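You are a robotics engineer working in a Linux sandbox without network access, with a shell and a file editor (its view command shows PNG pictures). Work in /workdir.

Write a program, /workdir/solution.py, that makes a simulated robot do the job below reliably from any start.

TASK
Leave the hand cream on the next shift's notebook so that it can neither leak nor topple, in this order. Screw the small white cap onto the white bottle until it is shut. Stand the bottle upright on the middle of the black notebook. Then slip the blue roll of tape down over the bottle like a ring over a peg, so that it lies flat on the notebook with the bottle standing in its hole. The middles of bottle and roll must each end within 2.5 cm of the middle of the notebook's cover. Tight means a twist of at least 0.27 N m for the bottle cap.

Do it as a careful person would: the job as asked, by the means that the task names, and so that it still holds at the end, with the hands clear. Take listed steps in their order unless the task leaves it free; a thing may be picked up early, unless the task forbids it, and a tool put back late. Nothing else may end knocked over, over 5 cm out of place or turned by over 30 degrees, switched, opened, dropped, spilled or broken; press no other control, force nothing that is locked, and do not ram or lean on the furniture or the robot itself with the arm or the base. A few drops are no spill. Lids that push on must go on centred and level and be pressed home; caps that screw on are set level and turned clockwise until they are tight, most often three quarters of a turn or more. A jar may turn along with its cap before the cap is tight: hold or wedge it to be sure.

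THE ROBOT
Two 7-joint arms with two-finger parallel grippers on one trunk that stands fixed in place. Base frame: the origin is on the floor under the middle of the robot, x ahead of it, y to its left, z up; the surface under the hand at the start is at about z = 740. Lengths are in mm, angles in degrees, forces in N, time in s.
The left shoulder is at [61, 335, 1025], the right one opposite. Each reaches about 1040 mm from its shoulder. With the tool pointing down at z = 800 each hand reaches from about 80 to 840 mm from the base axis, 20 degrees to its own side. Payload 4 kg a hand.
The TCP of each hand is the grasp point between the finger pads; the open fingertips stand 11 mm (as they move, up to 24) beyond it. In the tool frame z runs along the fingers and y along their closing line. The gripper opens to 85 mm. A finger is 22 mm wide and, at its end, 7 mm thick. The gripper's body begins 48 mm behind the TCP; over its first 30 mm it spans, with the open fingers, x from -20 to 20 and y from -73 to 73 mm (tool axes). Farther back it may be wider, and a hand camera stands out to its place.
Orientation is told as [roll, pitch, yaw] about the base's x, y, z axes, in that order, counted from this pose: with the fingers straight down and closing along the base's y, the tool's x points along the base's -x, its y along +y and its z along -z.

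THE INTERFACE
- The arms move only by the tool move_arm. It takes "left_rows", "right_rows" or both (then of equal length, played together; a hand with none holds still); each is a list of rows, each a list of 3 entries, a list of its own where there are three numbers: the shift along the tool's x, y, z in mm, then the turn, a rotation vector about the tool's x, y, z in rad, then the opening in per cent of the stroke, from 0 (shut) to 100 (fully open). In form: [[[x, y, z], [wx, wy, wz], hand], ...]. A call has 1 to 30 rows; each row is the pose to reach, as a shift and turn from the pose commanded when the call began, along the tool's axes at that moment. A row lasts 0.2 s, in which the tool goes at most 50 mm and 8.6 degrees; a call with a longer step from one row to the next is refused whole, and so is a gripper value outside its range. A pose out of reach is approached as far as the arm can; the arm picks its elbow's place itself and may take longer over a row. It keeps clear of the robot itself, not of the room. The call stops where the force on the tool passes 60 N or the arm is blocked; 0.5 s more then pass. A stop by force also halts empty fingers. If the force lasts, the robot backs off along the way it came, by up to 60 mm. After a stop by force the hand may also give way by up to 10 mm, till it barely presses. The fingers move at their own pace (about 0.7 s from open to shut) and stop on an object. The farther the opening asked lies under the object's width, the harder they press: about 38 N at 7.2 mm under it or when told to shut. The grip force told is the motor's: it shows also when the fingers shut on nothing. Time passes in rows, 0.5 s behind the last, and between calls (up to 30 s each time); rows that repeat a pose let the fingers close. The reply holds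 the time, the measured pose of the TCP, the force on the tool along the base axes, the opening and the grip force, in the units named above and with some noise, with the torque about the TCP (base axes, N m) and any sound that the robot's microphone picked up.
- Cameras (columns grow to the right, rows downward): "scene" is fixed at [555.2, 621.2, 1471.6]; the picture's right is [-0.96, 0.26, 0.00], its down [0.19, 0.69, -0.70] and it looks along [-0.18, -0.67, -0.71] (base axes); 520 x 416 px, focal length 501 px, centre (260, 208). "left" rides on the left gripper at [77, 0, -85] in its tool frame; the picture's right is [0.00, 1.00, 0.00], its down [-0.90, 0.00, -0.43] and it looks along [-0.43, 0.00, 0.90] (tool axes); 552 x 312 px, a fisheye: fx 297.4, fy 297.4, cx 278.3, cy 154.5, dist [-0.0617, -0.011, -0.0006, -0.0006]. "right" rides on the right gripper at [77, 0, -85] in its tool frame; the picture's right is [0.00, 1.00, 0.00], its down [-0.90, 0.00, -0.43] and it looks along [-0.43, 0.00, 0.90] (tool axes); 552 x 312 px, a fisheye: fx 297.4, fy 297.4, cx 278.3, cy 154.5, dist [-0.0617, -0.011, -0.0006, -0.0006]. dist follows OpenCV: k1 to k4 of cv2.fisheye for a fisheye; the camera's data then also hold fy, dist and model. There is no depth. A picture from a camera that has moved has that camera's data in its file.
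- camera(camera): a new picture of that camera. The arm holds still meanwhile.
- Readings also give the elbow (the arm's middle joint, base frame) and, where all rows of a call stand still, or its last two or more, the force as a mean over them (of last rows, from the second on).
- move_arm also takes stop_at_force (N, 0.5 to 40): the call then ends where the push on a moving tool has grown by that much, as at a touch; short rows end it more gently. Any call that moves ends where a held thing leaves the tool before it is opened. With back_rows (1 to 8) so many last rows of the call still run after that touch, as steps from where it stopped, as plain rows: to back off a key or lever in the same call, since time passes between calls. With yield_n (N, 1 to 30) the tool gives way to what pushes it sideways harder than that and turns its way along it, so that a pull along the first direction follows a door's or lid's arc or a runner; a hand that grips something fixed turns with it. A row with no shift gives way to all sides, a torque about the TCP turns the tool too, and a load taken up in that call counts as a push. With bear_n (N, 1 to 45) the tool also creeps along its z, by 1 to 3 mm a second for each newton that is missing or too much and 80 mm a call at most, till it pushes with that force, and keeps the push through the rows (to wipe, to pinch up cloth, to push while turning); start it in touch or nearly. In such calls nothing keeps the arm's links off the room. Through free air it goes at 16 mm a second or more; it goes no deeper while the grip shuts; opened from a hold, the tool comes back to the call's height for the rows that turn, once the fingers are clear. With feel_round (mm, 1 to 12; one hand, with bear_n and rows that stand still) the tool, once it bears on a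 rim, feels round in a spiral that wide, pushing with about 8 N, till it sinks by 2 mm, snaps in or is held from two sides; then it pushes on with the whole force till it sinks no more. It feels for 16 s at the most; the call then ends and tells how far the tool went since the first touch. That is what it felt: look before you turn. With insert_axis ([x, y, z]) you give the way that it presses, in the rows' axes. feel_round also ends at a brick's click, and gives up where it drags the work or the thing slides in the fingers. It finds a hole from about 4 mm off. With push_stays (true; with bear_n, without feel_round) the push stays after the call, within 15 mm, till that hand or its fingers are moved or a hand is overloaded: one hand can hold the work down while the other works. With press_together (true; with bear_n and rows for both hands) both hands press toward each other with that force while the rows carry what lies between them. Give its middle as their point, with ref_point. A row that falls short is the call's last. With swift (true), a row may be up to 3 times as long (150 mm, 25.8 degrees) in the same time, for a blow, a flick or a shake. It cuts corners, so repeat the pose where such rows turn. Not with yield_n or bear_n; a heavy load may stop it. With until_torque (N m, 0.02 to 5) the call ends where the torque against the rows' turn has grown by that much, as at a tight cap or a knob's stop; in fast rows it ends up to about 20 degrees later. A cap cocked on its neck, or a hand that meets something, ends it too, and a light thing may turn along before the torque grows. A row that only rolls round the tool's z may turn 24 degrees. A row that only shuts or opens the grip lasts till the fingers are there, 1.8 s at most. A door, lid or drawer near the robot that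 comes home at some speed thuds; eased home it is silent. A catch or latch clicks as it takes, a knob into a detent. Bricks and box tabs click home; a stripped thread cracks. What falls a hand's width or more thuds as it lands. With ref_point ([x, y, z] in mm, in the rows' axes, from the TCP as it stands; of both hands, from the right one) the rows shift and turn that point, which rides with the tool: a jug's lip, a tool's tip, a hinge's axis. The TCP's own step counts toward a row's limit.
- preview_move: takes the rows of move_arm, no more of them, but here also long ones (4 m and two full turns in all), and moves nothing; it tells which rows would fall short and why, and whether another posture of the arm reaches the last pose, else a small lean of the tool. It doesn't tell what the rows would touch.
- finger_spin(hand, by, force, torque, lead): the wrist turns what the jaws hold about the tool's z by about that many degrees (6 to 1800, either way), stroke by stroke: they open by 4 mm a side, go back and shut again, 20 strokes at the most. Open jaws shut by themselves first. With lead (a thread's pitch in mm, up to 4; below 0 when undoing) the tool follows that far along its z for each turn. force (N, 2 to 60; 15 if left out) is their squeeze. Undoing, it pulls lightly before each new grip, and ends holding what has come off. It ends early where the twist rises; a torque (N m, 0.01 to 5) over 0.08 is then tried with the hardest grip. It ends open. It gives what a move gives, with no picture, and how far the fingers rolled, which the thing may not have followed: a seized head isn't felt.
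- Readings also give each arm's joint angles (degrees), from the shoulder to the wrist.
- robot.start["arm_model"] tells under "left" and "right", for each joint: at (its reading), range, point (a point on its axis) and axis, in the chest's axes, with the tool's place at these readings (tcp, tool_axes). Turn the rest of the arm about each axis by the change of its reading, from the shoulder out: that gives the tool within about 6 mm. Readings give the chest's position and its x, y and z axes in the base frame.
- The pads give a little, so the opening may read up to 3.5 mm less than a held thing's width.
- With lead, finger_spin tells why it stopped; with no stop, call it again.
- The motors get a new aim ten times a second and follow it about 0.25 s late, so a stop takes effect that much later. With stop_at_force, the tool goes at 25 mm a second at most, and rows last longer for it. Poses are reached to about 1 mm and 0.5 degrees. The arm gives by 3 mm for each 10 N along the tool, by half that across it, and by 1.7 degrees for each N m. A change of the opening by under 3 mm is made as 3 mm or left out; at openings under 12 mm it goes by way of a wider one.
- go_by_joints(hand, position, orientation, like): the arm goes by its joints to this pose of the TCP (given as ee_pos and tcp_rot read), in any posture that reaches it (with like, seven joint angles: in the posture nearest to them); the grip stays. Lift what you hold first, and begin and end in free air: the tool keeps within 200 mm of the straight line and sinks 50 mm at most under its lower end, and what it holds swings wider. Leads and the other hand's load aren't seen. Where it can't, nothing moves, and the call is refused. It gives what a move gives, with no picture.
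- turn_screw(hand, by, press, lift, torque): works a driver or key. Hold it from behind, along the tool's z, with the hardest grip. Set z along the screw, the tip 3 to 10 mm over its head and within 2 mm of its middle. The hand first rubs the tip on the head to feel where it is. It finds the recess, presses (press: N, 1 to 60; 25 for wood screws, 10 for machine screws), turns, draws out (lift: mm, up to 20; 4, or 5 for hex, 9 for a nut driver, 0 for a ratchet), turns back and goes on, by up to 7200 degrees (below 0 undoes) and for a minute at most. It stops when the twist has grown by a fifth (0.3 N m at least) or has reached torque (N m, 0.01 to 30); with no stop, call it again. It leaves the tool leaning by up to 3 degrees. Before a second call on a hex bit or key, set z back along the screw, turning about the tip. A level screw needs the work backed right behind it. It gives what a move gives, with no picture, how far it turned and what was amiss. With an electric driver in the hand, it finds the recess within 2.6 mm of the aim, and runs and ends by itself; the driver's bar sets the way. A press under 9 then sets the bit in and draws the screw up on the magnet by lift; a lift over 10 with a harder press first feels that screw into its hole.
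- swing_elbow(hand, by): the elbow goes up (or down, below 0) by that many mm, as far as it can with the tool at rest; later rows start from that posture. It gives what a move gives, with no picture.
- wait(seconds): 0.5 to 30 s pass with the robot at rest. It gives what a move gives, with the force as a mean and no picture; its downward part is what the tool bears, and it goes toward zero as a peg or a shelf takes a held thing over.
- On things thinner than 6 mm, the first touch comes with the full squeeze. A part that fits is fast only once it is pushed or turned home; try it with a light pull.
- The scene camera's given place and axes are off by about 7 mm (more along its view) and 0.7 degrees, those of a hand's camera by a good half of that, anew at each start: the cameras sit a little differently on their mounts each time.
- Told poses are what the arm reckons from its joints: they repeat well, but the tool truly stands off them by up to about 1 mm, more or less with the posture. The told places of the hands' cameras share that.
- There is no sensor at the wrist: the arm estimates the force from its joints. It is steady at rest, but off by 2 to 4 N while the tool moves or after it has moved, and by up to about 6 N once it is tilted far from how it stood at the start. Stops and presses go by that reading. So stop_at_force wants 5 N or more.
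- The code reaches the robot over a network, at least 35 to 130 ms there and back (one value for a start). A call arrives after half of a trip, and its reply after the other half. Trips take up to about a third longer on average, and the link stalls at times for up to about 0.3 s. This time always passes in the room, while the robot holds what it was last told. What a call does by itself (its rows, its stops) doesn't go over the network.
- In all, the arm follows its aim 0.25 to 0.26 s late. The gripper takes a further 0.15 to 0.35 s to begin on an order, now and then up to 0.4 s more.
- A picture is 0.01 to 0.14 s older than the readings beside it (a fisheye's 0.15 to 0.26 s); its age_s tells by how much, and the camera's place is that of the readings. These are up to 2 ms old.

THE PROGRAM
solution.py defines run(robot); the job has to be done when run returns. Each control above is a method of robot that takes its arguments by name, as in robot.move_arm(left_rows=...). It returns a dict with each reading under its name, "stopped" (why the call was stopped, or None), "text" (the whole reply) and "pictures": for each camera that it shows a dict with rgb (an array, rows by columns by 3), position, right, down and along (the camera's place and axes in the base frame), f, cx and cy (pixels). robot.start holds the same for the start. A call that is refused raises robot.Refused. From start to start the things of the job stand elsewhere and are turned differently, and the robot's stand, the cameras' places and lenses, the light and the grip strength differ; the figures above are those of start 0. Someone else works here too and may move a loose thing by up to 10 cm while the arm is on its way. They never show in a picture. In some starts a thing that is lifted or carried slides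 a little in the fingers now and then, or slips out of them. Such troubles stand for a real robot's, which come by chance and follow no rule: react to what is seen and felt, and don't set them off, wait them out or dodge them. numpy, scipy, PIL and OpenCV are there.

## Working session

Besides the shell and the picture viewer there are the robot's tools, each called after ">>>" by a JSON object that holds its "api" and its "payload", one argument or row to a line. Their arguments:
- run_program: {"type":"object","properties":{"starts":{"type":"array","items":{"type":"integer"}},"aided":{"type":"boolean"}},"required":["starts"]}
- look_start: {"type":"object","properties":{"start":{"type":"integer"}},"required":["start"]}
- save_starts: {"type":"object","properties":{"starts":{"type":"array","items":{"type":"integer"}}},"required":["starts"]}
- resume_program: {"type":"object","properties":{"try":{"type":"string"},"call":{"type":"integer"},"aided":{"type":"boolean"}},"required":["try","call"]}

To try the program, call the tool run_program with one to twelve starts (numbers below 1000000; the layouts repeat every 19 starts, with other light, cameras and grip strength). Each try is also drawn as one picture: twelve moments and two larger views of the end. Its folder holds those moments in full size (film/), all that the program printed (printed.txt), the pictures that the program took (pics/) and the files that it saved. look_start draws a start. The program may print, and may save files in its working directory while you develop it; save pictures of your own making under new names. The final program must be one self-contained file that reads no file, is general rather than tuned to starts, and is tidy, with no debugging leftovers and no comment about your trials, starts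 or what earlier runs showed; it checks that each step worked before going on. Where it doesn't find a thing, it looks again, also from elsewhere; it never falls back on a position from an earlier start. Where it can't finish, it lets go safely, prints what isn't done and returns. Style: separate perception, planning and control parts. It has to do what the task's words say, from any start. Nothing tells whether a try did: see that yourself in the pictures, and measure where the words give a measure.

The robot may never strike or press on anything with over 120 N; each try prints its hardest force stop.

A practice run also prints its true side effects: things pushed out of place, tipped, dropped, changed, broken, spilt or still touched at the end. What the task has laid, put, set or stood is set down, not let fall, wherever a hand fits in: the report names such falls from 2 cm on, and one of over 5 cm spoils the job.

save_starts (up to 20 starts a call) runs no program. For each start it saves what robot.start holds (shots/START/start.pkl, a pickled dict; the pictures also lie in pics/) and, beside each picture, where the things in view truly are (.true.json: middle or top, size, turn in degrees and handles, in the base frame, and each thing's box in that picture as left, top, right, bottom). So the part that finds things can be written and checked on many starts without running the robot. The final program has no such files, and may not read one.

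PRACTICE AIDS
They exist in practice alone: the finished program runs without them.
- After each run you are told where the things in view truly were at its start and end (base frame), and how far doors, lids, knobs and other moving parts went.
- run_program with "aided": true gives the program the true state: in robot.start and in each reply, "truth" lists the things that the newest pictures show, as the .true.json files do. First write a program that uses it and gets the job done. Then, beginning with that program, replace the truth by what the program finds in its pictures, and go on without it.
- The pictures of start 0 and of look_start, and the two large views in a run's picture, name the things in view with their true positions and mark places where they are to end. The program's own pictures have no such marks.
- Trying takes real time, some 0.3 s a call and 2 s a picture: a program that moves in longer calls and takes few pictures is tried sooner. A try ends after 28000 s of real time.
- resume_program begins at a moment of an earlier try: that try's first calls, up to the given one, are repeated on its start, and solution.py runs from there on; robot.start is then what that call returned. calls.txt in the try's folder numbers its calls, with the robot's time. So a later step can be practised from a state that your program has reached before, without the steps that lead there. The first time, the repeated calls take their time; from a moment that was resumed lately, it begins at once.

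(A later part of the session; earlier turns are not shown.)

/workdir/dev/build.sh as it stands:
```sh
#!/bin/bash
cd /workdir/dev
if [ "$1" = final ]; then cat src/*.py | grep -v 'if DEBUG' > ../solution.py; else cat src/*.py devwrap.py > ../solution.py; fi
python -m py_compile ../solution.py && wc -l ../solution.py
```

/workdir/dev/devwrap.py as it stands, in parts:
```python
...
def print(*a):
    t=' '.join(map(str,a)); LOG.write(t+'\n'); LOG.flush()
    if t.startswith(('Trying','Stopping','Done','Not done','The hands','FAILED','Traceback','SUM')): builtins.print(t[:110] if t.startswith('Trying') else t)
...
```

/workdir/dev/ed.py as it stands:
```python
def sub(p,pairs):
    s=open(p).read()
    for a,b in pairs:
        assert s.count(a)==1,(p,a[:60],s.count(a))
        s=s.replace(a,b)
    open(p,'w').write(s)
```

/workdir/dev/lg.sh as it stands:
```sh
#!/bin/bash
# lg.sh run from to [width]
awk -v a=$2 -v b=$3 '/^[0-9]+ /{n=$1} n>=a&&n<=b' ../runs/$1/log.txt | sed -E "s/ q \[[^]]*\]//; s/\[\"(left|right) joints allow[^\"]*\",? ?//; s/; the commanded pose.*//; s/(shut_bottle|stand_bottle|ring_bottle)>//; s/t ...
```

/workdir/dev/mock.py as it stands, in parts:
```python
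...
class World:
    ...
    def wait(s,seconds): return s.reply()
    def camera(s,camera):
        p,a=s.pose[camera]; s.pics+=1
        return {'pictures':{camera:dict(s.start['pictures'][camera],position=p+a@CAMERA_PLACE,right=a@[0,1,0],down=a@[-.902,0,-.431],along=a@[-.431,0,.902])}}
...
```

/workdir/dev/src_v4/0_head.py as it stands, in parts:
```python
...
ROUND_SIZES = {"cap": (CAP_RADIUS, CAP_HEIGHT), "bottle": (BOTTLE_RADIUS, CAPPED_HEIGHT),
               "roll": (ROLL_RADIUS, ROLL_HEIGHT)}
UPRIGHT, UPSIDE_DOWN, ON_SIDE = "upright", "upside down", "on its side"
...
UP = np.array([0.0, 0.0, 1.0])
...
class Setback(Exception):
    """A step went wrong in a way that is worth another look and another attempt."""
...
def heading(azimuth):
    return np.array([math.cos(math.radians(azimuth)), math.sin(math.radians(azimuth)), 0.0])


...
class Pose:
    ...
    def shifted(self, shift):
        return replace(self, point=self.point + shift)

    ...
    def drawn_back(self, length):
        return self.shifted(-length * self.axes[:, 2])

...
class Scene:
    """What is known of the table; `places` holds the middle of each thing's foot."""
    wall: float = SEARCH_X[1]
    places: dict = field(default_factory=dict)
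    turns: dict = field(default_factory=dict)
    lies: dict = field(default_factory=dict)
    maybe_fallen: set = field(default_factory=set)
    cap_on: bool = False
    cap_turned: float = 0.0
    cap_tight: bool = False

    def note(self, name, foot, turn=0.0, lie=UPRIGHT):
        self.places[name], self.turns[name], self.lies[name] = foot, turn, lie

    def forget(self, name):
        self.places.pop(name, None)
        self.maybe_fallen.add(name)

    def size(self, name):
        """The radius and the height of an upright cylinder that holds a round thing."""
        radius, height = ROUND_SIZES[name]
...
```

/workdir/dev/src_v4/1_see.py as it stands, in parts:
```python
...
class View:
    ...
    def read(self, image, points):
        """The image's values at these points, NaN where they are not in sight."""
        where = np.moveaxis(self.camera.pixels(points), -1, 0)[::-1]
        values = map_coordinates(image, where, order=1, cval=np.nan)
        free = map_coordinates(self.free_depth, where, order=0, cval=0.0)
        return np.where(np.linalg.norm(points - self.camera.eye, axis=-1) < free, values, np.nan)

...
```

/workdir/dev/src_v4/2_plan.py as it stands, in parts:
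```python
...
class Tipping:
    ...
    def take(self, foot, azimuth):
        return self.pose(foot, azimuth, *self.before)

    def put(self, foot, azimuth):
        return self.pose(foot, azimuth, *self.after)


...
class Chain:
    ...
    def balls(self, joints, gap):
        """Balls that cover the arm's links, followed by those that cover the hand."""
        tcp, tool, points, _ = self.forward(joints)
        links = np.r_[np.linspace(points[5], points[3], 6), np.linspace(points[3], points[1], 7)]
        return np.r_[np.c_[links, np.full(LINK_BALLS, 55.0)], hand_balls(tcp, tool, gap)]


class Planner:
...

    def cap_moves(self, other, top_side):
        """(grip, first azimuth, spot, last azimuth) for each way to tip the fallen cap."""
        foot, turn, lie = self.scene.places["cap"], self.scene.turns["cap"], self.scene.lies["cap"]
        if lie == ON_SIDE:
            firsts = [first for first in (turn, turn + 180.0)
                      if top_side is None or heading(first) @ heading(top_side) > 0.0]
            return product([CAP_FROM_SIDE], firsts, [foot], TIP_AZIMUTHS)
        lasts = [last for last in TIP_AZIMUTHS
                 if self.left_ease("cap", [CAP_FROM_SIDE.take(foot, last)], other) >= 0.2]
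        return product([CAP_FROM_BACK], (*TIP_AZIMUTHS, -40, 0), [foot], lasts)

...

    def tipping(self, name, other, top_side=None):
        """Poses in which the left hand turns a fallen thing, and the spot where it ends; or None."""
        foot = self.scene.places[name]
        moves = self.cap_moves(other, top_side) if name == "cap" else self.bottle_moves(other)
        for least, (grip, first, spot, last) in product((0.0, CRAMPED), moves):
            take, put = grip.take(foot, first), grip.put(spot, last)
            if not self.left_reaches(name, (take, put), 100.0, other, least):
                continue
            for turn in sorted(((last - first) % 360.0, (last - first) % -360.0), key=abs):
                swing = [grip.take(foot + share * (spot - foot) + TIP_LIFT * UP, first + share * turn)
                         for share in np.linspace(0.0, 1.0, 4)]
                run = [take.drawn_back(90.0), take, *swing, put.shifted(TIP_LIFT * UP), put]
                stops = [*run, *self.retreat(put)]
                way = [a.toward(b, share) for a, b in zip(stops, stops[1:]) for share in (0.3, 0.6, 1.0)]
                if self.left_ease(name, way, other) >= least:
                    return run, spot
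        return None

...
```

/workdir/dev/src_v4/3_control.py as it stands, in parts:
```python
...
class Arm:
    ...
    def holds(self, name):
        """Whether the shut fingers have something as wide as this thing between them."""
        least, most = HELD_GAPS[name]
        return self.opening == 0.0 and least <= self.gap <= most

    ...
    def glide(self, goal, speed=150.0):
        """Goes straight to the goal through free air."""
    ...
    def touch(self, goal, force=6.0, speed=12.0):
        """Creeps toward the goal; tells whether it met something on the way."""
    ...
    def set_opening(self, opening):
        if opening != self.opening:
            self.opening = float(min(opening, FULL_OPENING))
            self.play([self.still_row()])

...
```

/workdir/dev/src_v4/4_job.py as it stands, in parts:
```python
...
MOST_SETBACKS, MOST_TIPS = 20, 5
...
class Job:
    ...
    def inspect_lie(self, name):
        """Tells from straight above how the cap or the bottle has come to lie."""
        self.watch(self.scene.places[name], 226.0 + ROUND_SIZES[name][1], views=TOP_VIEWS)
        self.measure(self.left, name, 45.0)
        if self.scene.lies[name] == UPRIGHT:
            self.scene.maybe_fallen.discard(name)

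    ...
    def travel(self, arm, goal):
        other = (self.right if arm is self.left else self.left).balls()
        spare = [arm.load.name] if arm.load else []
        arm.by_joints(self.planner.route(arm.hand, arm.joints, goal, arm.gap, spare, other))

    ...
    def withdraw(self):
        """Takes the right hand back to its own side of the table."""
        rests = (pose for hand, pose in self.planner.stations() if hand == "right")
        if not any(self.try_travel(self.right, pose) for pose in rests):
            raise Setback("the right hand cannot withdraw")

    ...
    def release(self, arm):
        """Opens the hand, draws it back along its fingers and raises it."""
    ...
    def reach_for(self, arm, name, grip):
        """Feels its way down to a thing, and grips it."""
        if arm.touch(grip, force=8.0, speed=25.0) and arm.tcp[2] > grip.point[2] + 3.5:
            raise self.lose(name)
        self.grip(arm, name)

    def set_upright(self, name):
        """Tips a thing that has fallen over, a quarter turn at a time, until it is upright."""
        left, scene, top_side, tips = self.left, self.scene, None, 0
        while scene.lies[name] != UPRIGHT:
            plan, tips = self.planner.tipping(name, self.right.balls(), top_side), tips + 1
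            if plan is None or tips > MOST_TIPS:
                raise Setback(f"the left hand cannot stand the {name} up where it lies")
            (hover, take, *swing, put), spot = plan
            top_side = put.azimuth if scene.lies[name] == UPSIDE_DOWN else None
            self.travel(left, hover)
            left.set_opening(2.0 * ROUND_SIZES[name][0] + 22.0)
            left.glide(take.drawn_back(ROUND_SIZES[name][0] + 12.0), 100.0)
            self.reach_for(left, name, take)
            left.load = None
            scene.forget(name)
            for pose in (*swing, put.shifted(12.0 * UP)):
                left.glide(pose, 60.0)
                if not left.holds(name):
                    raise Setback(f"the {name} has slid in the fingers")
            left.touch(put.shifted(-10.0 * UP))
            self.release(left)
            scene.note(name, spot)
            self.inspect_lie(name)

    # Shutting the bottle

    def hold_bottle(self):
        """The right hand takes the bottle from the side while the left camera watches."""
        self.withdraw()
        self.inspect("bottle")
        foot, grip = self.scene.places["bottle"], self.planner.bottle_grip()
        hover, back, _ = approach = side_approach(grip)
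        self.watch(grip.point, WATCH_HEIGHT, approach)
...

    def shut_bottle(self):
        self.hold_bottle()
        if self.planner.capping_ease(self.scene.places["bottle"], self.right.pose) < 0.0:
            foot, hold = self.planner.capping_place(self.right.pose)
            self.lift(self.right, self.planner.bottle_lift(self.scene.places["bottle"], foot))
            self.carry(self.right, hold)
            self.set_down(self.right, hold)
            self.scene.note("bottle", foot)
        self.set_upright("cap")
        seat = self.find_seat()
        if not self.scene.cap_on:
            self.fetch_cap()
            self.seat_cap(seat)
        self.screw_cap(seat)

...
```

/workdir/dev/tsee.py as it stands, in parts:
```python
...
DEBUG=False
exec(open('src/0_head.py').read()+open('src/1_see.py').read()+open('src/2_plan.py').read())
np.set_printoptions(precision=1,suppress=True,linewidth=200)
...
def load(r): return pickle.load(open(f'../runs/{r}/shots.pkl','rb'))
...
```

View /tmp/h.png

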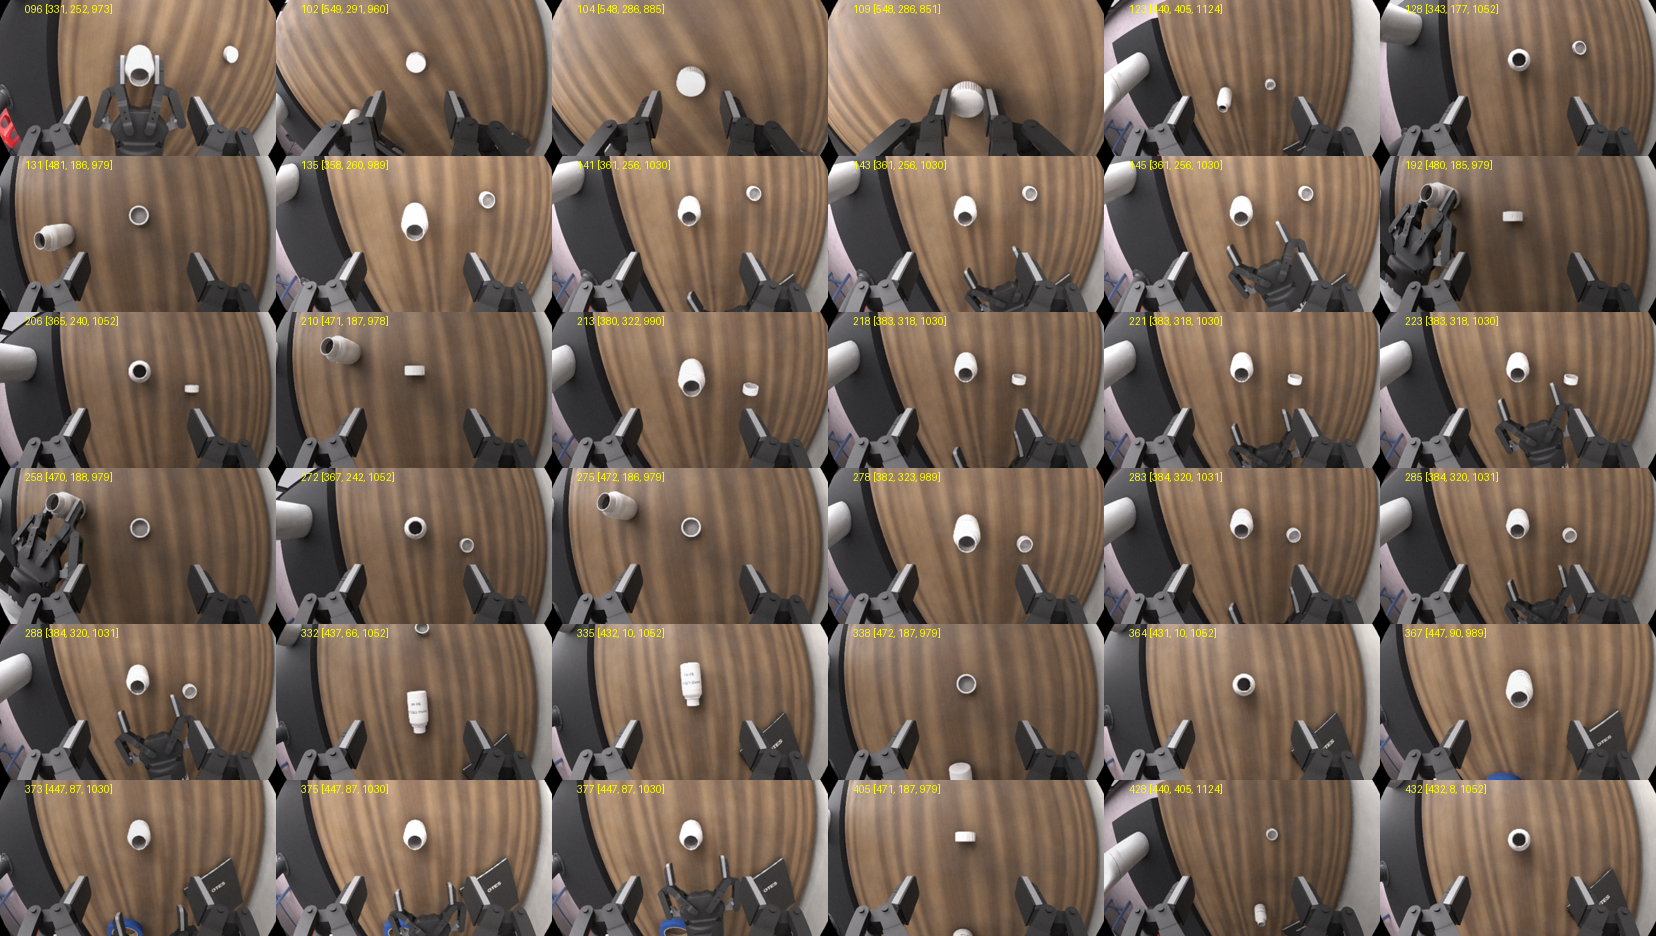

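```bash
cd /workdir/dev; python - <<'EOF'
import glob,json
from PIL import Image, ImageDraw
fs=sorted(glob.glob('/workdir/runs/018_start1017/pics/*_right.png'))
fs=[f for f in fs if 288<int(f.split('/')[-1][:3])<335][-9:]
W=Image.new('RGB',(3*552,3*312))
for i,f in enumerate(fs):
    W.paste(Image.open(f),((i%3)*552,(i//3)*312))
    j=json.load(open(f[:-3]+'json'))
    ImageDraw.Draw(W).text(((i%3)*552+45,(i//3)*312+3),f.split('/')[-1][:3]+' '+str([round(x) for x in j['position']]),fill=(255,255,0))
W.save('/tmp/h.png')
EOF
grep -n camera ../runs/018_start1017/calls.txt | awk '{print $1}' | cut -d: -f1 | tr '\n' ' ' | cut -c1-900
```

```text
9 12 14 16 18 20 22 26 30 32 34 37 38 40 43 45 47 49 51 60 63 68 70 72 76 81 83 87 99 103 106 109 114 116 118 121 123 126 128 130 132 134 159 172 175 178 183 185 187 190 192 194 219 231 234 237 242 244 246 249 251 253 255 257 259 261 263 265 267 269 271 273 275 277 288 291 294 318 321 326 328 330 356 378 382 385 388 393 395 397 419 423 427 430 435 437 439 461 483 485 488 490 494 506 510 514 517 522 524 526 547 569 571 575 577 581 585 624 626 628 630 632 634 636 638 640 642 644 646 648 650 652 654 656 658 660 662 664 666 669 671 680 683 685 689 691 698 700 704 706 708 709 717 
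```

View /tmp/h.png

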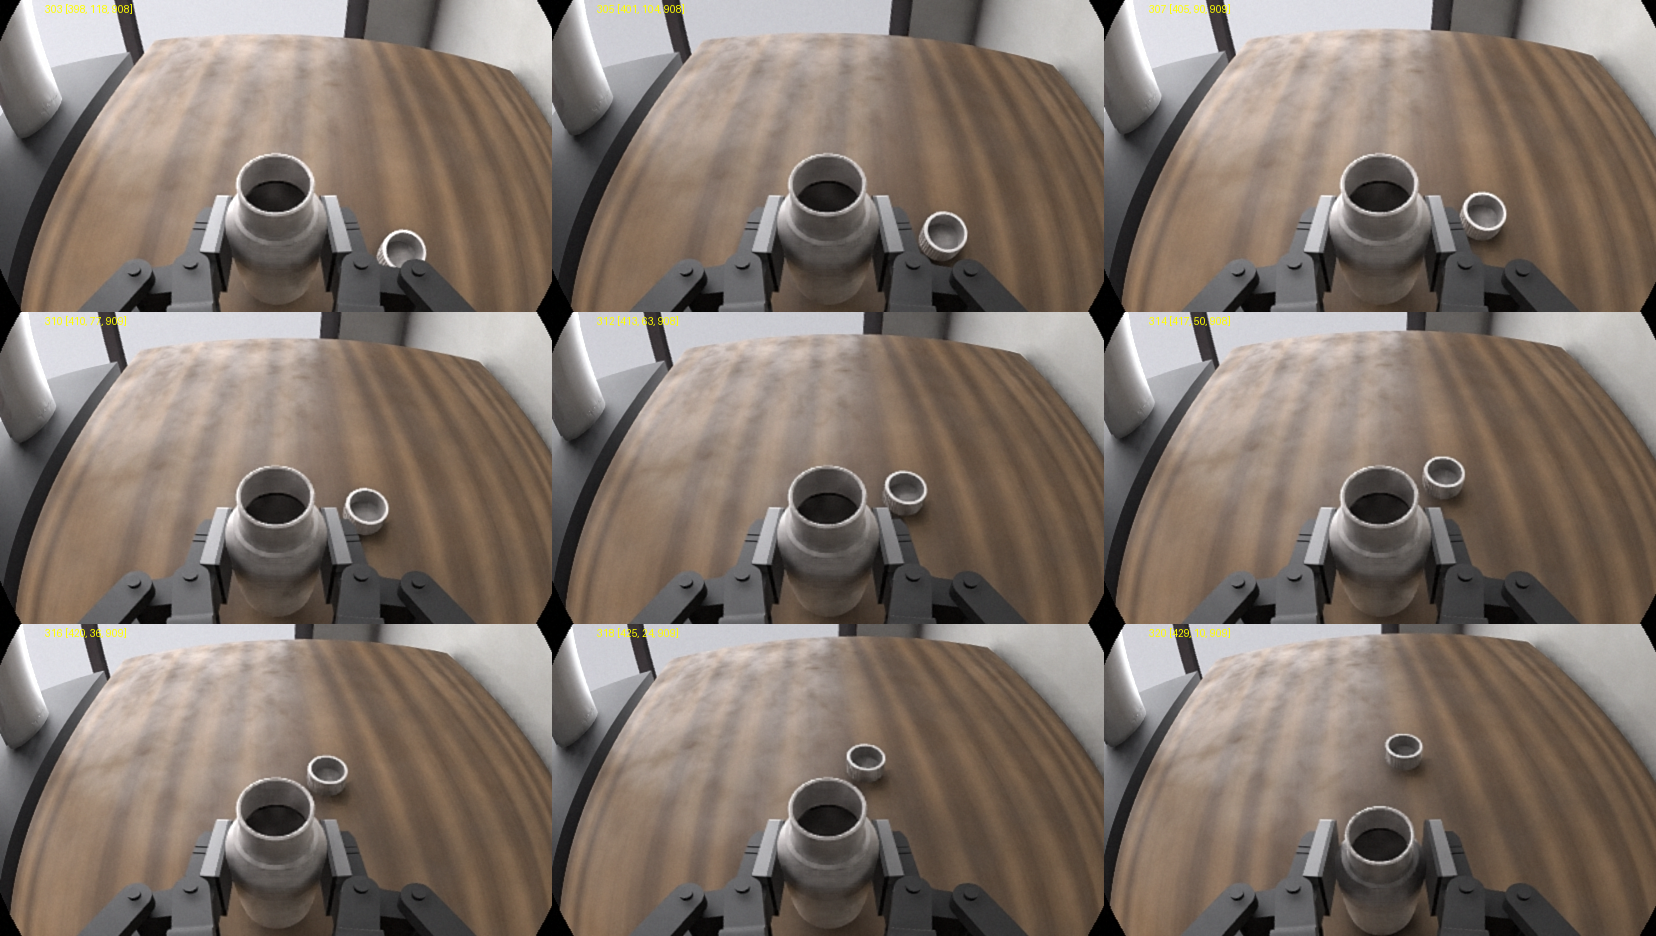

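```bash
cd /workdir/dev; sed -n 273,290p ../runs/018_start1017/calls.txt | tr '\n' ';'; cat > ../solution.py <<'EOF'
def show(r):
    print(r.get('time'), r.get('right_ee_pos'), r.get('right_tcp_rot'), r.get('right_wrist_force'), r.get('right_finger_gap'), r.get('right_grasp_force'), r.get('stopped'))
    for t in r.get('truth') or []:
        if 'cream' in t['name']: print('   ', t['centre'], t['tilt'], t.get('yaw'))
def run(robot):
    show(robot.start)
    show(robot.wait(seconds=0.5))
    show(robot.camera(camera='right'))
    show(robot.wait(seconds=1.0))
    show(robot.camera(camera='right'))
EOF
```

```text
273 460.8 s camera;274 461.9 s move_arm;275 462.0 s camera;276 463.1 s move_arm;277 463.2 s camera;278 464.2 s move_arm;279 465.5 s move_arm;280 467.5 s move_arm;281 469.7 s move_arm;282 471.5 s move_arm;283 473.6 s go_by_joints;284 475.7 s go_by_joints;285 477.8 s go_by_joints;286 479.7 s go_by_joints;287 481.5 s go_by_joints;288 481.6 s camera;289 483.9 s go_by_joints;290 485.2 s go_by_joints;
```

>>> {"api": "resume_program", "payload": {
  "try": "018_start1017",
  "call": 277,
  "aided": true
}}

```text
start 1017: the program ran to its end; ended at 466 s after 4 calls; force stops 0; side effects: cream is still touched; picture: runs/020_start1017/film.png
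truly, at the start (base frame, mm): hand cream bottle middle [288.0, 132.0, 781.0], turned -25.0 degrees; notebook middle [628.0, -217.0, 746.0], turned 27.0 degrees; masking tape middle [333.0, -299.0, 752.0], turned -131.0 degrees; bottle cap middle [510.0, 220.0, 747.0], turned 90.0 degrees
truly, at the end (base frame, mm): hand cream bottle middle [432.0, 40.0, 782.0], turned -175.0 degrees; notebook middle [628.0, -217.0, 746.0], turned 27.0 degrees; masking tape middle [333.0, -299.0, 752.0], turned -131.0 degrees; bottle cap middle [471.0, 188.0, 747.0], turned -18.0 degrees
463.2 [434.9, 60.1, 806.1] [0.1, 67.9, -97.2] [2.7, 1.9, -1.7] 36.4 28.5 None
    [436.0, 65.0, 782.0] 0 -173.0
464.3 [434.7, 60.9, 808.2] [0.3, 68.2, -97.1] [4.2, 1.8, 1.5] 26.3 18.5 None
    [432.0, 41.0, 782.0] 36 -175.0
None None None None None None None
    [432.0, 41.0, 782.0] 36 -175.0
466.0 [434.7, 60.7, 808.2] [0.2, 68.2, -97.1] [4.4, 1.7, 1.9] 26.3 17.8 None
    [432.0, 40.0, 782.0] 35 -175.0
None None None None None None None
    [432.0, 40.0, 782.0] 35 -175.0
```

```bash
cd /workdir/dev; ./build.sh final; python - <<'EOF'
import glob,re,pickle
for d in sorted(glob.glob('/workdir/runs/0[01]*')):
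    n=d.split('/')[-1]
    if n<'008' or n[:3] in('013','014'): continue
    try: L=open(d+'/log.txt').read().split('\n')
    except: continue
    for i,l in enumerate(L):
        if l.startswith('Trying') and ('bottle has slid' in l or ('right hand' in l and 'left the tool' in l)):
            pre=[x for x in L[max(0,i-40):i] if 'T bottle' in x][-3:]; post=[x for x in L[i:i+25] if 'T bottle' in x][:4]
            mv=[x for x in L[max(0,i-8):i] if ' mo r ' in x][-1:]; mv2=[x for x in L[i:i+12] if ' mo r ' in x][:1]
            if mv and ('ring_bottle' in mv[0]): continue
            f=lambda x:re.sub(r'\s*T bottle |yaw.*|\.0','',x).replace(', ',',').replace(' tilt ','t').strip()
            g=lambda m:' '.join(re.findall(r', ([\d.]+)\] \[[^]]*\] F.*gap ([\d.]+)',m[0])[0]) if m else ''
            print(n,mv and mv[0].split()[1][:5],g(mv),'|',' '.join(map(f,pre)),'=>',g(mv2),'|',' '.join(map(f,post)))
EOF
```

```text
1696 ../solution.py
009_start26 shut_ 809.7 36.5 |  => 809.8 36.5 | 
011_start43 stand 821.5 36.5 | [575,181,813]t0 [571,166,812]t0 [565,148,812]t1 => 799.7 36.5 | [565,148,790]t1 [565,149,782]t2 [565,149,781]t0
012_start48 shut_ 808.5 36.4 | [288,132,800]t0 [299,141,800]t0 [311,148,782]t0 => 808.5 36.4 | [311,148,799]t0
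012_start54 stand 822.1 36.4 | [551,103,812]t1 [551,88,812]t1 [551,70,813]t2 => 821.6 36.4 | [550,85,812]t2 [550,85,791]t2 [551,85,782]t2 [551,86,781]t0
012_start54 stand 821.9 28.7 | [551,85,782]t2 [551,86,781]t0 [552,71,782]t0 => 821.7 28.7 | [552,86,782]t0
012_start56 shut_ 821.7 36.9 | [247,108,813]t0 [276,66,768]t75 [279,58,771]t77 => 821.6 0.0 | [253,45,759]t90 [215,35,759]t90
016_start56 stand 818.7 37.2 | [367,237,793]t1 => 807.5 37.2 | [366,238,782]t1
016_start85 stand 818.5 36.3 | [456,192,791]t1 => 809.3 36.3 | [456,192,782]t1
016_start86 stand 819.1 36.5 | [409,150,809]t1 [417,137,810]t1 [425,121,810]t2 => 800.8 36.5 | [425,121,791]t2 [425,121,782]t2 [425,122,781]t0
```

```bash
cd /workdir/dev; export OMP_NUM_THREADS=1 OPENBLAS_NUM_THREADS=1; python - <<'EOF'
from ed import sub
sub('src/0_head.py',[
('''    cap_on: bool = False
''','''    cap_top: float | None = None    # the azimuth of its top, if it is known to have been laid so
    cap_on: bool = False
'''),
('''        self.maybe_fallen.add(name)
''','''        self.maybe_fallen.add(name)
        if name == "cap":
            self.cap_top = None
'''),
])
sub('src/2_plan.py',[
('''    def cap_moves(self, other, top_side):
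''','''    def cap_moves(self, other):
'''),
('''            firsts = [first for first in (turn, turn + 180.0)
                      if top_side is None or heading(first) @ heading(top_side) > 0.0]
''','''            top = self.scene.cap_top
            firsts = [first for first in (turn, turn + 180.0)
                      if top is None or heading(first) @ heading(top) > 0.0]
'''),
('''    def tipping(self, name, other, top_side=None):
''','''    def tipping(self, name, other):
'''),
('''self.cap_moves(other, top_side) if''','''self.cap_moves(other) if'''),
])
s=open('src/4_job.py').read()
a=s.index('    def set_upright(self, name):'); b=s.index('    # Shutting the bottle')
s=s[:a]+'''    # Standing up what has fallen over

    def tip(self, name, run, spot):
        """Gives a fallen thing a quarter turn, and looks how it then lies."""
        left, scene, (hover, take, *swing, put) = self.left, self.scene, run
        radius, was_upside_down = ROUND_SIZES[name][0], scene.lies[name] == UPSIDE_DOWN
        self.travel(left, hover)
        left.set_opening(2.0 * radius + 22.0)
        left.glide(take.drawn_back(radius + 12.0), 100.0)
        self.reach_for(left, name, take)
        left.load = None
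        scene.forget(name)
        for pose in (*swing, put.shifted(12.0 * UP)):
            left.glide(pose, 60.0)
            if not left.holds(name):
                raise Setback(f"the {name} has slid in the fingers")
        left.touch(put.shifted(-10.0 * UP))
        self.release(left)
        scene.note(name, spot)
        if was_upside_down:
            scene.cap_top = put.azimuth
        self.inspect_lie(name)

    def try_upright(self, name):
        """Tips a thing for as long as it is not upright and there is room; tells whether it then is."""
        for _ in range(MOST_TIPS):
            plan = self.scene.lies[name] != UPRIGHT and self.planner.tipping(name, self.right.balls())
            if not plan:
                break
            self.tip(name, *plan)
        return self.scene.lies[name] == UPRIGHT

    def set_upright(self, name):
        if not self.try_upright(name):
            raise Setback(f"the left hand cannot stand the {name} up where it lies")

'''+s[b:]
s=s.replace('''    def shut_bottle(self):
        self.hold_bottle()
''','''    def shut_bottle(self):
        self.try_upright("cap")
        self.hold_bottle()
''')
open('src/4_job.py','w').write(s)
EOF
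python --version; time FALL=1 timeout 575 python mock.py 0 160 2>&1 | cut -c1-300 | tail -16
```

```text
Python 3.13.15
31 n194 z1062/1455  right hand cannot withdraw. | Done: cap is tight, bottle stands 0 mm and roll lies 9 mm from notebook's middle. b467,354 n566,2 r674,-350 c502,181 l1,24
bad 1 of 160
real	4m26.544s
user	8m16.338s
sys	0m0.534s
```

```bash
cd /workdir/dev; export OMP_NUM_THREADS=1 OPENBLAS_NUM_THREADS=1; timeout 300 python mock.py 0 76 | tail -3;  FALL=2 timeout 270 python mock.py 0 38 | cut -c1-200 | tail -5; cat > prank_flip.py <<'EOF'

_shut=Job.shut_bottle; FLIPPED=[]
def shut(self):
    if not FLIPPED:
        FLIPPED.append(1); self.withdraw(); self.scene.lies['cap']=UPSIDE_DOWN; self.scene.maybe_fallen.add('cap')
    _shut(self)
Job.shut_bottle=shut
EOF
./build.sh; cat prank_flip.py >> ../solution.py
```

```text
bad 0 of 76
7 n88 z1107/1348  left hand cannot stand bottle up where it lies. b772,215 n541,-43 r701,-358 c560,320 t109,1
16 n194 z1041/1472  bottle has slid in fingers. | Done: cap is tight, bottle stands 0 mm and roll lies 9 mm from notebook's middle. b593,-72 n550,-72 r428,-436 c510,320 t356,1
19 n200 z1041/1309  bottle has slid in fingers. | Done: cap is tight, bottle stands 0 mm and roll lies 9 mm from notebook's middle. b588,-95 n646,-131 r345,-479 c496,366 t42,1
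bad 3 of 38
1765 ../solution.py
```

>>> {"api": "run_program", "payload": {
  "starts": [98,104,105,107],
  "aided": true
}}

```text
start 98: the program ran to its end; ended at 811 s after 446 calls; force stops 0; side effects: none; picture: runs/021_start98/film.png
truly, at the start (base frame, mm): hand cream bottle middle [462.0, 147.0, 781.0], turned -89.0 degrees; notebook middle [576.0, -96.0, 746.0], turned -122.0 degrees; masking tape middle [452.0, -526.0, 752.0], turned 156.0 degrees; bottle cap middle [510.0, 220.0, 747.0], turned 90.0 degrees
truly, at the end (base frame, mm): hand cream bottle middle [575.0, -98.0, 794.0], turned 152.0 degrees; notebook middle [576.0, -97.0, 746.0], turned -121.0 degrees; masking tape middle [583.0, -103.0, 765.0], turned -161.0 degrees; bottle cap middle [575.0, -98.0, 833.0], turned 120.0 degrees
Trying again: the left hand was stopped in row 12 (left hand): the held thing left the tool; the commanded pos
Trying again: the left hand was stopped (left hand): the held thing left the tool; the commanded pose is now t
Trying again: the bottle has slid in the fingers.
Trying again: the right hand was stopped in row 18 (right hand): the held thing left the tool; the commanded p
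Done: the cap is tight, the bottle stands 2 mm and the roll lies 9 mm from the notebook's middle.
SUM calls 446 pics 90 time 810.8 wall 774.0 mount [ 7.4  2.1 -2.3 -0.1  0.1  0.5] [-1.2 -3.4  2.3  0.   0.   0. ]

start 104: the program ran to its end; ended at 487 s after 277 calls; force stops 0; side effects: none; picture: runs/021_start104/film.png
truly, at the start (base frame, mm): hand cream bottle middle [459.0, 190.0, 781.0], turned 99.0 degrees; notebook middle [483.0, -123.0, 746.0], turned 132.0 degrees; masking tape middle [643.0, -383.0, 752.0], turned -43.0 degrees; bottle cap middle [510.0, 270.0, 747.0], turned 90.0 degrees
truly, at the end (base frame, mm): hand cream bottle middle [485.0, -122.0, 794.0], turned 100.0 degrees; notebook middle [483.0, -123.0, 746.0], turned 132.0 degrees; masking tape middle [494.0, -127.0, 765.0], turned -12.0 degrees; bottle cap middle [485.0, -122.0, 833.0], turned 64.0 degrees
Trying again: the left hand fell short of [460. 191. 842.].
Done: the cap is tight, the bottle stands 1 mm and the roll lies 12 mm from the notebook's middle.
SUM calls 277 pics 59 time 487.0 wall 770.0 mount [ 0.3 -4.  -7.5  0.1  0.   0. ] [-0.2 -0.7 -9.   0.   0.   0. ]

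start 105: the program ran to its end; ended at 513 s after 330 calls; force stops 0; side effects: none; picture: runs/021_start105/film.png
truly, at the start (base frame, mm): hand cream bottle middle [288.0, 132.0, 781.0], turned -25.0 degrees; notebook middle [628.0, -217.0, 746.0], turned 27.0 degrees; masking tape middle [333.0, -299.0, 752.0], turned -131.0 degrees; bottle cap middle [510.0, 220.0, 747.0], turned 90.0 degrees
truly, at the end (base frame, mm): hand cream bottle middle [629.0, -216.0, 794.0], turned -56.0 degrees; notebook middle [628.0, -217.0, 746.0], turned 27.0 degrees; masking tape middle [636.0, -225.0, 765.0], turned -127.0 degrees; bottle cap middle [629.0, -216.0, 832.0], turned -146.0 degrees
Trying again: the bottle has slid in the fingers.
Done: the cap is tight, the bottle stands 1 mm and the roll lies 14 mm from the notebook's middle.
SUM calls 330 pics 82 time 513.1 wall 770.0 mount [ 0.9 -1.4 -0.5  0.1  0.  -0. ] [0.5 2.6 2.5 0.  0.  0. ]

start 107: the program ran to its end; ended at 447 s after 281 calls; force stops 0; side effects: none; picture: runs/021_start107/film.png
truly, at the start (base frame, mm): hand cream bottle middle [467.0, 354.0, 781.0], turned 118.0 degrees; notebook middle [566.0, 2.0, 746.0], turned 102.0 degrees; masking tape middle [674.0, -350.0, 752.0], turned 164.0 degrees; bottle cap middle [510.0, 270.0, 747.0], turned 90.0 degrees
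truly, at the end (base frame, mm): hand cream bottle middle [567.0, 2.0, 794.0], turned 152.0 degrees; notebook middle [566.0, 2.0, 746.0], turned 102.0 degrees; masking tape middle [576.0, -5.0, 765.0], turned -164.0 degrees; bottle cap middle [567.0, 2.0, 833.0], turned 124.0 degrees
Trying again: the left hand was stopped in row 6 (left hand): the held thing left the tool; the commanded pose
Trying again: the bottle has slid in the fingers.
Done: the cap is tight, the bottle stands 1 mm and the roll lies 12 mm from the notebook's middle.
SUM calls 281 pics 64 time 446.8 wall 770.0 mount [-0.6  1.3  6.2 -0.   0.   0.2] [ 1.9 -2.7 -1.2  0.   0.   0. ]
```

```bash
cd /workdir/dev; n=$(awk '/^[0-9]+ /{n=$1} /Trying/{print n; exit}' ../runs/021_start104/log.txt); echo $n; awk -v a=$((n-22)) -v b=$((n+8)) '/^[0-9]+ /{n=$1} n>=a&&n<=b' ../runs/021_start104/log.txt | sed -E 's/shut_bottle>//; s/\.0([],])/\1/g; s/, /,/g' | cut -c1-330; grep '^twist' ../runs/021_start104/log.txt | awk '{printf "%d:%s ", $2, $3}'; for r in 98 104 105 107; do echo; grep -E 'note cap|T bottle.*tilt ([5-9]|[0-9][0-9]) ' ../runs/021_start$r/log.txt | grep -E 'side|tilt' | cut -c1-90 | head -12; done
```

```text
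129
107 PIC 13 left shut>hold_bottle>view
108 shut>hold_bottle mo r 242.3 [459.4,182.7,791.2] [0.8,67.8,-89.3] F [1.9,2,-0.9] gap 85.2 q [17,66,-19,101,72,-46,-8]  
109 shut>hold_bottle>grip mo r 244.4 [459.6,182.5,791] [0.4,68.2,-89.6] F [1.2,2.4,0.1] gap 37.2 q [16,66,-19,101,72,-47,-8]  
110 PIC 14 right shut>hold_bottle>view
track mouth [ 0.2  5.6 -7.1] 0.74
111 shut>find_seat>travel go l 246.5 [459.7,190.3,887.9] [0,0.1,-90.1] F [-0.1,0.8,-1] gap 85.2 q [3,28,-22,104,14,50,-122]  
112 PIC 15 left shut>find_seat>view
track mouth [0.8 0.6 0. ] 0.69
    note bottle [460.3 190.7 740. ] err [0.3 0.7]
113 shut>fetch_cap>travel go l 249.8 [509.8,294,875.9] [0,0.1,-120] F [-0.5,0.7,-0.9] gap 85.2 q [-10,32,-22,100,15,51,-78]  
114 shut>fetch_cap mo l 251.2 [509.7,293.9,875.9] [0,0.1,-120] F [-0.5,0.6,-0.9] gap 52.4 q [-10,32,-22,100,15,51,-78]  
115 PIC 16 left shut>fetch_cap>measure>look>view
    note cap [509.6 294.9 740. ] err [ 0.6 -0.1]
116 shut>fetch_cap mo l 253.6 [509.6,295.5,801.4] [-0.1,0.1,-120] F [0.2,1.4,-0.3] gap 52.4 q [-8,39,-18,104,18,40,-80]  
117 PIC 17 left shut>fetch_cap>measure>look>view
    note cap [509.5 294.4 740. ] err [ 0.5 -0.6]
118 shut>fetch_cap mo l 254.9 [509.8,294.6,788.4] [0,0.1,-120] F [1,0.3,-0.3] gap 52.4 q [-7,41,-17,104,18,38,-81]  
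119 shut>fetch_cap>reach_for mo l 256.9 [509.2,294.4,765.8] [-0.1,0.1,-120] F [0.5,0.7,0.9] gap 52.4 q [-6,43,-16,105,19,35,-82]  
120 shut>fetch_cap>reach_for>grip mo l 258.8 [509.4,294.6,766] [-0.1,0.1,-120] F [0.4,0.7,0.8] gap 29.1 q [-6,43,-16,105,19,35,-82]  
121 PIC 18 left shut>fetch_cap>lift>load_seen>view
track cap [ 0.8 -0.3  0. ] 0.8
      T cap [510,294,858] tilt 0 yaw -73.0
122 shut>fetch_cap>lift mo l 262.2 [509.8,294.5,876.7] [0,0.1,-120] F [-0.8,0.9,-0.1] gap 29.1 q [-10,32,-21,100,14,51,-77]  
      T cap [460,190,857] tilt 0 yaw -28.0
123 shut>seat_cap>carry>travel go l 265.9 [460.1,190.4,876.2] [0.2,0,-75] F [0.3,1.7,-0.5] gap 29.1 q [4,29,-21,105,14,48,-137]  
124 PIC 19 left shut>seat_cap>carry>check_hold>load_seen>view
track cap [-0.1 -0.4  0. ] 0.82
      T cap [460,191,839] tilt 0 yaw -28.0
125 shut>seat_cap mo l 267.3 [460.1,191,857.9] [0.1,0.1,-75] F [0.3,1.8,-0.1] gap 29.1 q [5,31,-20,106,14,45,-138]  
      T cap [461,190,830] tilt 0 yaw -28.0
126 shut>seat_cap mo l 269.5 [460.4,190.5,848.7] [0.1,0.1,-75] F [0.6,0.8,0.4] gap 29.1 q [6,32,-19,107,15,44,-138] stopped in row 8 (left hand): the force on the tool changed by as much as was asked; the commanded pose now lies on the row's line,as far along as the tool got 
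      T bottle [455,191,782] tilt 1 yaw 100.0
      T cap [454,191,823] tilt 1 yaw -29.0
127 shut>seat_cap mo l 287.1 [454.1,191.9,841.5] [0.7,-0.4,-75.5] F [8.1,-0.7,7] gap 29.1 q [7,31,-17,109,13,41,-136]  ['the left tool went since the first touch: [-5.7,1.2,0.1]']
      T bottle [460,190,782] tilt 0 yaw 99.0
      T cap [460,190,823] tilt 0 yaw -29.0
128 shut>seat_cap mo l 289.3 [456.1,192,841.6] [0.7,-0.3,-75.5] F [0.7,1,-0.6] gap 38.4 q [7,31,-17,109,13,41,-136]  
129 shut>screw_cap>regrip_cap mo l 290.3 [454.4,191.8,836.4] [-0.6,0.2,-75] F [0.9,1.4,-1] gap 38.4 q [8,32,-16,108,13,42,-136]  
Trying again: the left hand fell short of [460. 191. 842.].
130 let_go>release mo l 291.5 [455.5,191.9,895.1] [-0.5,0.2,-75] F [0,0.9,-0.6] gap 38.4 q [6,27,-18,104,10,52,-134]  
131 let_go>release mo l 293.1 [455.3,191.5,894.6] [-0.7,0.5,-75] F [0,0.6,0.1] gap 85.2 q [7,27,-18,104,10,52,-134]  
    note bottle [459.5 190.2 740. ] err [-0.5  0.2]
132 let_go>release mo r 294.3 [459.6,182.6,791] [0.4,68.2,-89.6] F [0.3,1.4,-1.3] gap 62.3 q [16,66,-20,101,72,-47,-8]  
133 let_go>release mo r 297.3 [459.7,105.3,821.7] [0.4,68.2,-89.6] F [0.8,1.9,-0.3] gap 62.3 q [8,61,-18,108,80,-50,-9]  
134 let_go>release mo r 299.1 [459.2,104.6,899.6] [0.4,68.2,-89.7] F [1.3,1.4,-1.1] gap 62.3 q [7,50,-19,110,84,-49,-20]  
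135 check_lies>withdraw><genexpr>>try_travel>travel go r 301.1 [498.1,-17.7,968.7] [16.5,65.6,-72.2] F [0.4,2.7,-0.8] gap 62.3 q [-9,41,-18,107,107,-58,-32]  
136 check_lies>withdraw><genexpr>>try_travel>travel go r 303.1 [487.9,-171.6,991.6] [11.8,53.8,-75.6] F [1.2,2.7,-0.4] gap 62.3 q [-24,32,-17,103,130,-68,-44]  
137 check_lies>withdraw><genexpr>>try_travel>travel go r 305.1 [429.9,-350.3,999.7] [-0.1,35.2,-90.2] F [0.3,1.7,-1.7] gap 62.3 q [-39,22,-15,100,153,-76,-55]  
15:0.23 20:0.18 35:0.15 50:0.04 65:0.07 80:0.05 95:0.02 110:0.1 125:0.09 140:0.04 155:-0.11 170:0.01 185:0.01 200:0.04 215:-0.02 230:-0.07 245:-0.02 260:0.35 265:0.46 270:0.58 
    note cap [502.3 224.9 740. ] on its side 81 err [-0.7 -1.1]
    note cap [503.4 227.8 740. ] upside down 0 err [-0.6 -1.2]
    note cap [501.9 227.7 740. ] on its side 80 err [-1.1 -0.3]
      T bottle [533.0, 49.0, 781.0] tilt 40 yaw -81.0
      T bottle [534.0, 52.0, 783.0] tilt 45 yaw -80.0
      T bottle [534.0, 40.0, 768.0] tilt 75 yaw -67.0
      T bottle [534.0, 40.0, 798.0] tilt 75 yaw -66.0
      T bottle [536.0, 47.0, 810.0] tilt 14 yaw -89.0
      T bottle [535.0, 47.0, 792.0] tilt 14 yaw -89.0
      T bottle [537.0, 49.0, 785.0] tilt 14 yaw -89.0
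      T bottle [538.0, 56.0, 783.0] tilt 26 yaw -87.0
      T bottle [559.0, 73.0, 759.0] tilt 90 yaw -5.0

    note cap [506.4 290.9 740. ] upside down 0 err [ 0.4 -0.1]
    note cap [506.6 291.6 740. ] on its side 110 err [ 0.6 -0.4]

    note cap [506.6 216.1 740. ] on its side 260 err [-1.4 -1.9]
    note cap [506.3 217.2 740. ] upside down 0 err [-0.7 -1.8]
    note cap [507.6 216.  740. ] on its side 79 err [-1.4 -2. ]

    note cap [498.4 219.4 740. ] upside down 0 err [-1.6 -0.6]
    note cap [499.6 218.8 740. ] upside down 0 err [-0.4 -1.2]
    note cap [495.4 217.6 740. ] on its side 70 err [ 0.4 -1.4]
```

```bash
cd /workdir/dev; python - <<'EOF'
import pickle,numpy as np
np.set_printoptions(precision=2,suppress=True)
C=pickle.load(open('../runs/021_start104/calls.pkl','rb'))
for i in range(124,130):
    c=C[i]; a=dict(c['args']); r=a.pop('left_rows'); print(i+1,a,len(r),np.array(r[-1][0]),np.array(r[-1][1]),round(r[-1][2]),c['read']['left_ee_pos'],c['read']['left_moment'],c['stopped'])
EOF
n=$(awk '/^[0-9]+ /{n=$1} /Trying again: the bottle/{print n; exit}' ../runs/021_start98/log.txt); ./lg.sh 021_start98 $((n-3)) $((n+10)) 150 | grep -v 'T cap'; grep -l "since the first touch" ../runs/*/log.txt
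```

```text
125 {} 3 [ 0.14 -0.07 18.36] [ 0.  0. -0.] 0 [460.1, 191.0, 857.9] [-0.33, 0.02, 0.11] None
126 {'stop_at_force': 7.0} 12 [ 0.  0. 23.] [0. 0. 0.] 0 [460.4, 190.5, 848.7] [-0.12, 0.05, 0.07] stopped in row 8 (left hand): the force on the tool changed by as much as was asked; the commanded pose now lies on the row's line, as far along as the tool got
127 {'bear_n': 8.0, 'feel_round': 5.0} 3 [0. 0. 0.] [0. 0. 0.] 0 [454.1, 191.9, 841.5] [-0.14, -0.12, 0.12] None
128 {} 1 [0. 0. 0.] [0. 0. 0.] 45 [456.1, 192.0, 841.6] [-0.25, 0.04, 0.11] None
129 {} 2 [-2.75  5.68 -0.31] [ 0.01  0.01 -0.01] 45 [454.4, 191.8, 836.4] [-0.39, 0.15, 0.11] None
130 {} 3 [  0.    0.  -58.1] [0. 0. 0.] 45 [455.5, 191.9, 895.1] [-0.27, 0.03, 0.07] None
293 PIC 53 right lift>load_seen>view
track lid [-0.6 -1.1  0. ] 0.9
      T bottle [532,79,810] tilt 0 yaw -85.0
294 lift mo r 555.5 [530.9,72,819.2] [-0.5,68,-100.4] F [-0.7,1.6,-1.7] gap 36.4  
295 PIC 54 right lift>check_hold>load_seen>view
track lid [0.4 0.1 0. ] 0.91
      T bottle [533,49,781] tilt 40 yaw -81.0
296 carry mo r 556.8 [533.5,58.7,818.7] [-0.6,68,-100.4] F [-0.9,2.8,-0.9] gap 28.9  
Trying again: the bottle has slid in the fingers.
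      T bottle [534,52,783] tilt 45 yaw -80.0
297 let_go>set_down mo r 558.0 [533.6,59,818.3] [-0.6,68,-100.4] F [0,2.5,-1] gap 28.9 stopped in row 4 (right hand): the force on the tool changed by
    note bottle [534.4  65.  740. ] err [ 0.4 13. ]
      T bottle [534,40,768] tilt 75 yaw -67.0
298 let_go>release mo r 559.4 [533.7,59,818.3] [-0.5,68,-100.4] F [0,2.4,-0.4] gap 54.0  
300 let_go>release mo r 562.5 [532.6,50,822.1] [-0.5,68,-100.4] F [0.1,2.2,-0.9] gap 54.0  
301 let_go>release mo r 564.3 [532.6,48.9,899.9] [-0.5,68,-100.3] F [-1,0.8,-0.8] gap 54.0  
../runs/008_start19/log.txt
../runs/008_start22/log.txt
../runs/008_start26/log.txt
../runs/009_start22/log.txt
../runs/009_start29/log.txt
../runs/010_start36/log.txt
../runs/011_start22/log.txt
../runs/011_start28/log.txt
../runs/012_start41/log.txt
../runs/012_start46/log.txt
../runs/012_start47/log.txt
../runs/014_start62/log.txt
../runs/016_start77/log.txt
../runs/016_start84/log.txt
../runs/021_start104/log.txt
../runs/021_start107/log.txt
```

```bash
cd /workdir/dev; python - <<'EOF'
import pickle,glob,numpy as np
np.set_printoptions(precision=1,suppress=True,linewidth=250,sign=' ')
for f in sorted(glob.glob('../runs/0[12]*/calls.pkl')):
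    C=pickle.load(open(f,'rb'))
    for i,c in enumerate(C):
        if 'feel_round' in c['args']:
            p=lambda k:np.array(C[k]['read']['left_ee_pos']); o=p(i-2)*[1,1,0]+[0,0,841.9]
            print(f.split('/')[2],*[p(k)-o for k in range(i-1,i+4)],'F',np.array(c['read']['left_wrist_force']),round(c['read']['time']-C[i-1]['read']['time'],1), np.array(C[i+2]['args']['left_rows'][-1][0]))
EOF
```

```text
010_start36 [ 0.3 -0.4  7. ] [-0.4  3.4 -0.1] [-0.4  3.4 -0.1] [-0.1  1.1 -0.1] [-0.3  1.3 -0.1] F [ 0.2  1.   0.2] 8.6 [-2.2  0.1 -0.1]
011_start22 [ 0.1  0.1  7.2] [ 0.7 -0.7 -0.4] [ 0.7 -0.7 -0.4] [ 0.7 -0.7 -0.4] [ 0.7 -0.7 -0.3] F [-0.2  0.2 -1.3] 3.0 [ 0.5 -0.4 -0.4]
011_start28 [-0.1 -0.3  7.2] [-1.   1.8 -0.3] [-1.   1.7 -0.3] [ 0.4  0.1  0.1] [ 0.   0.   0.2] F [ 0.9 -1.3 -0.6] 4.8 [-2.   0.4 -0.3]
012_start41 [ 0.6 -0.3  7.4] [-1.1 -1.1  0.2] [-1.1 -1.1  0.2] [ 0.  -0.5  0.1] [-0.5 -0.7  0.2] F [-1.  -0.9  2.4] 5.0 [ 0.3  1.6  0.2]
012_start46 [-0.1  0.1  7.4] [-0.6  1.4 -0.1] [-0.7  1.4 -0.1] [ 0.5  0.7 -0.2] [-0.4  0.4 -0.1] F [-1.5  0.8  1.3] 4.8 [-1.5  0.4 -0.1]
012_start47 [ 0.8 -0.3  6.8] [ 0.4 -1.2 -0.5] [ 0.4 -1.2 -0.5] [ 0.5 -1.2 -0.5] [ 0.5 -1.2 -0.4] F [ 0.2  0.7  1.7] 2.6 [ 0.3 -0.  -0.5]
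014_start62 [ 0.8 -0.2  7.1] [-1.3  1.3 -0.7] [-1.3  1.4 -0.7] [ 0.9  0.7 -0.1] [-0.6  0.3  0. ] F [ 0.8 -1.3  2.1] 5.3 [-0.7  1.4 -0.7]
016_start77 [ 0.4 -0.2  7.1] [-0.4  2.3 -0.4] [-0.4  2.3 -0.4] [ 0.5  0.2 -0.3] [ 0.6  0.3 -0.3] F [-0.5 -0.2  0.8] 4.9 [-2.1 -0.2 -0.4]
016_start84 [-0.2  0.2  7.8] [ 0.   3.3  0.3] [ 0.   3.4  0.2] [ 0.1  1.7  0.3] [ 0.2  1.7  0.4] F [ 0.3  0.9  0.1] 7.8 [-2.1 -0.6  0.3]
021_start104 [ 0.3 -0.5  6.8] [-6.   0.9 -0.4] [-4.   1.  -0.3] [-5.7  0.8 -5.5] [-4.6  0.9 53.2] F [ 8.1 -0.7  7. ] 17.6 [-2.7  5.7 -0.3]
021_start107 [ 0.5  0.3  7.3] [ 1.1  3.2 -0.3] [ 1.2  3.1 -0.3] [ 0.2  0.  -0.5] [ 0.   0.1  0. ] F [ 0.4 -0.2  0.9] 5.6 [-2.9  0.5 -0.3]
```

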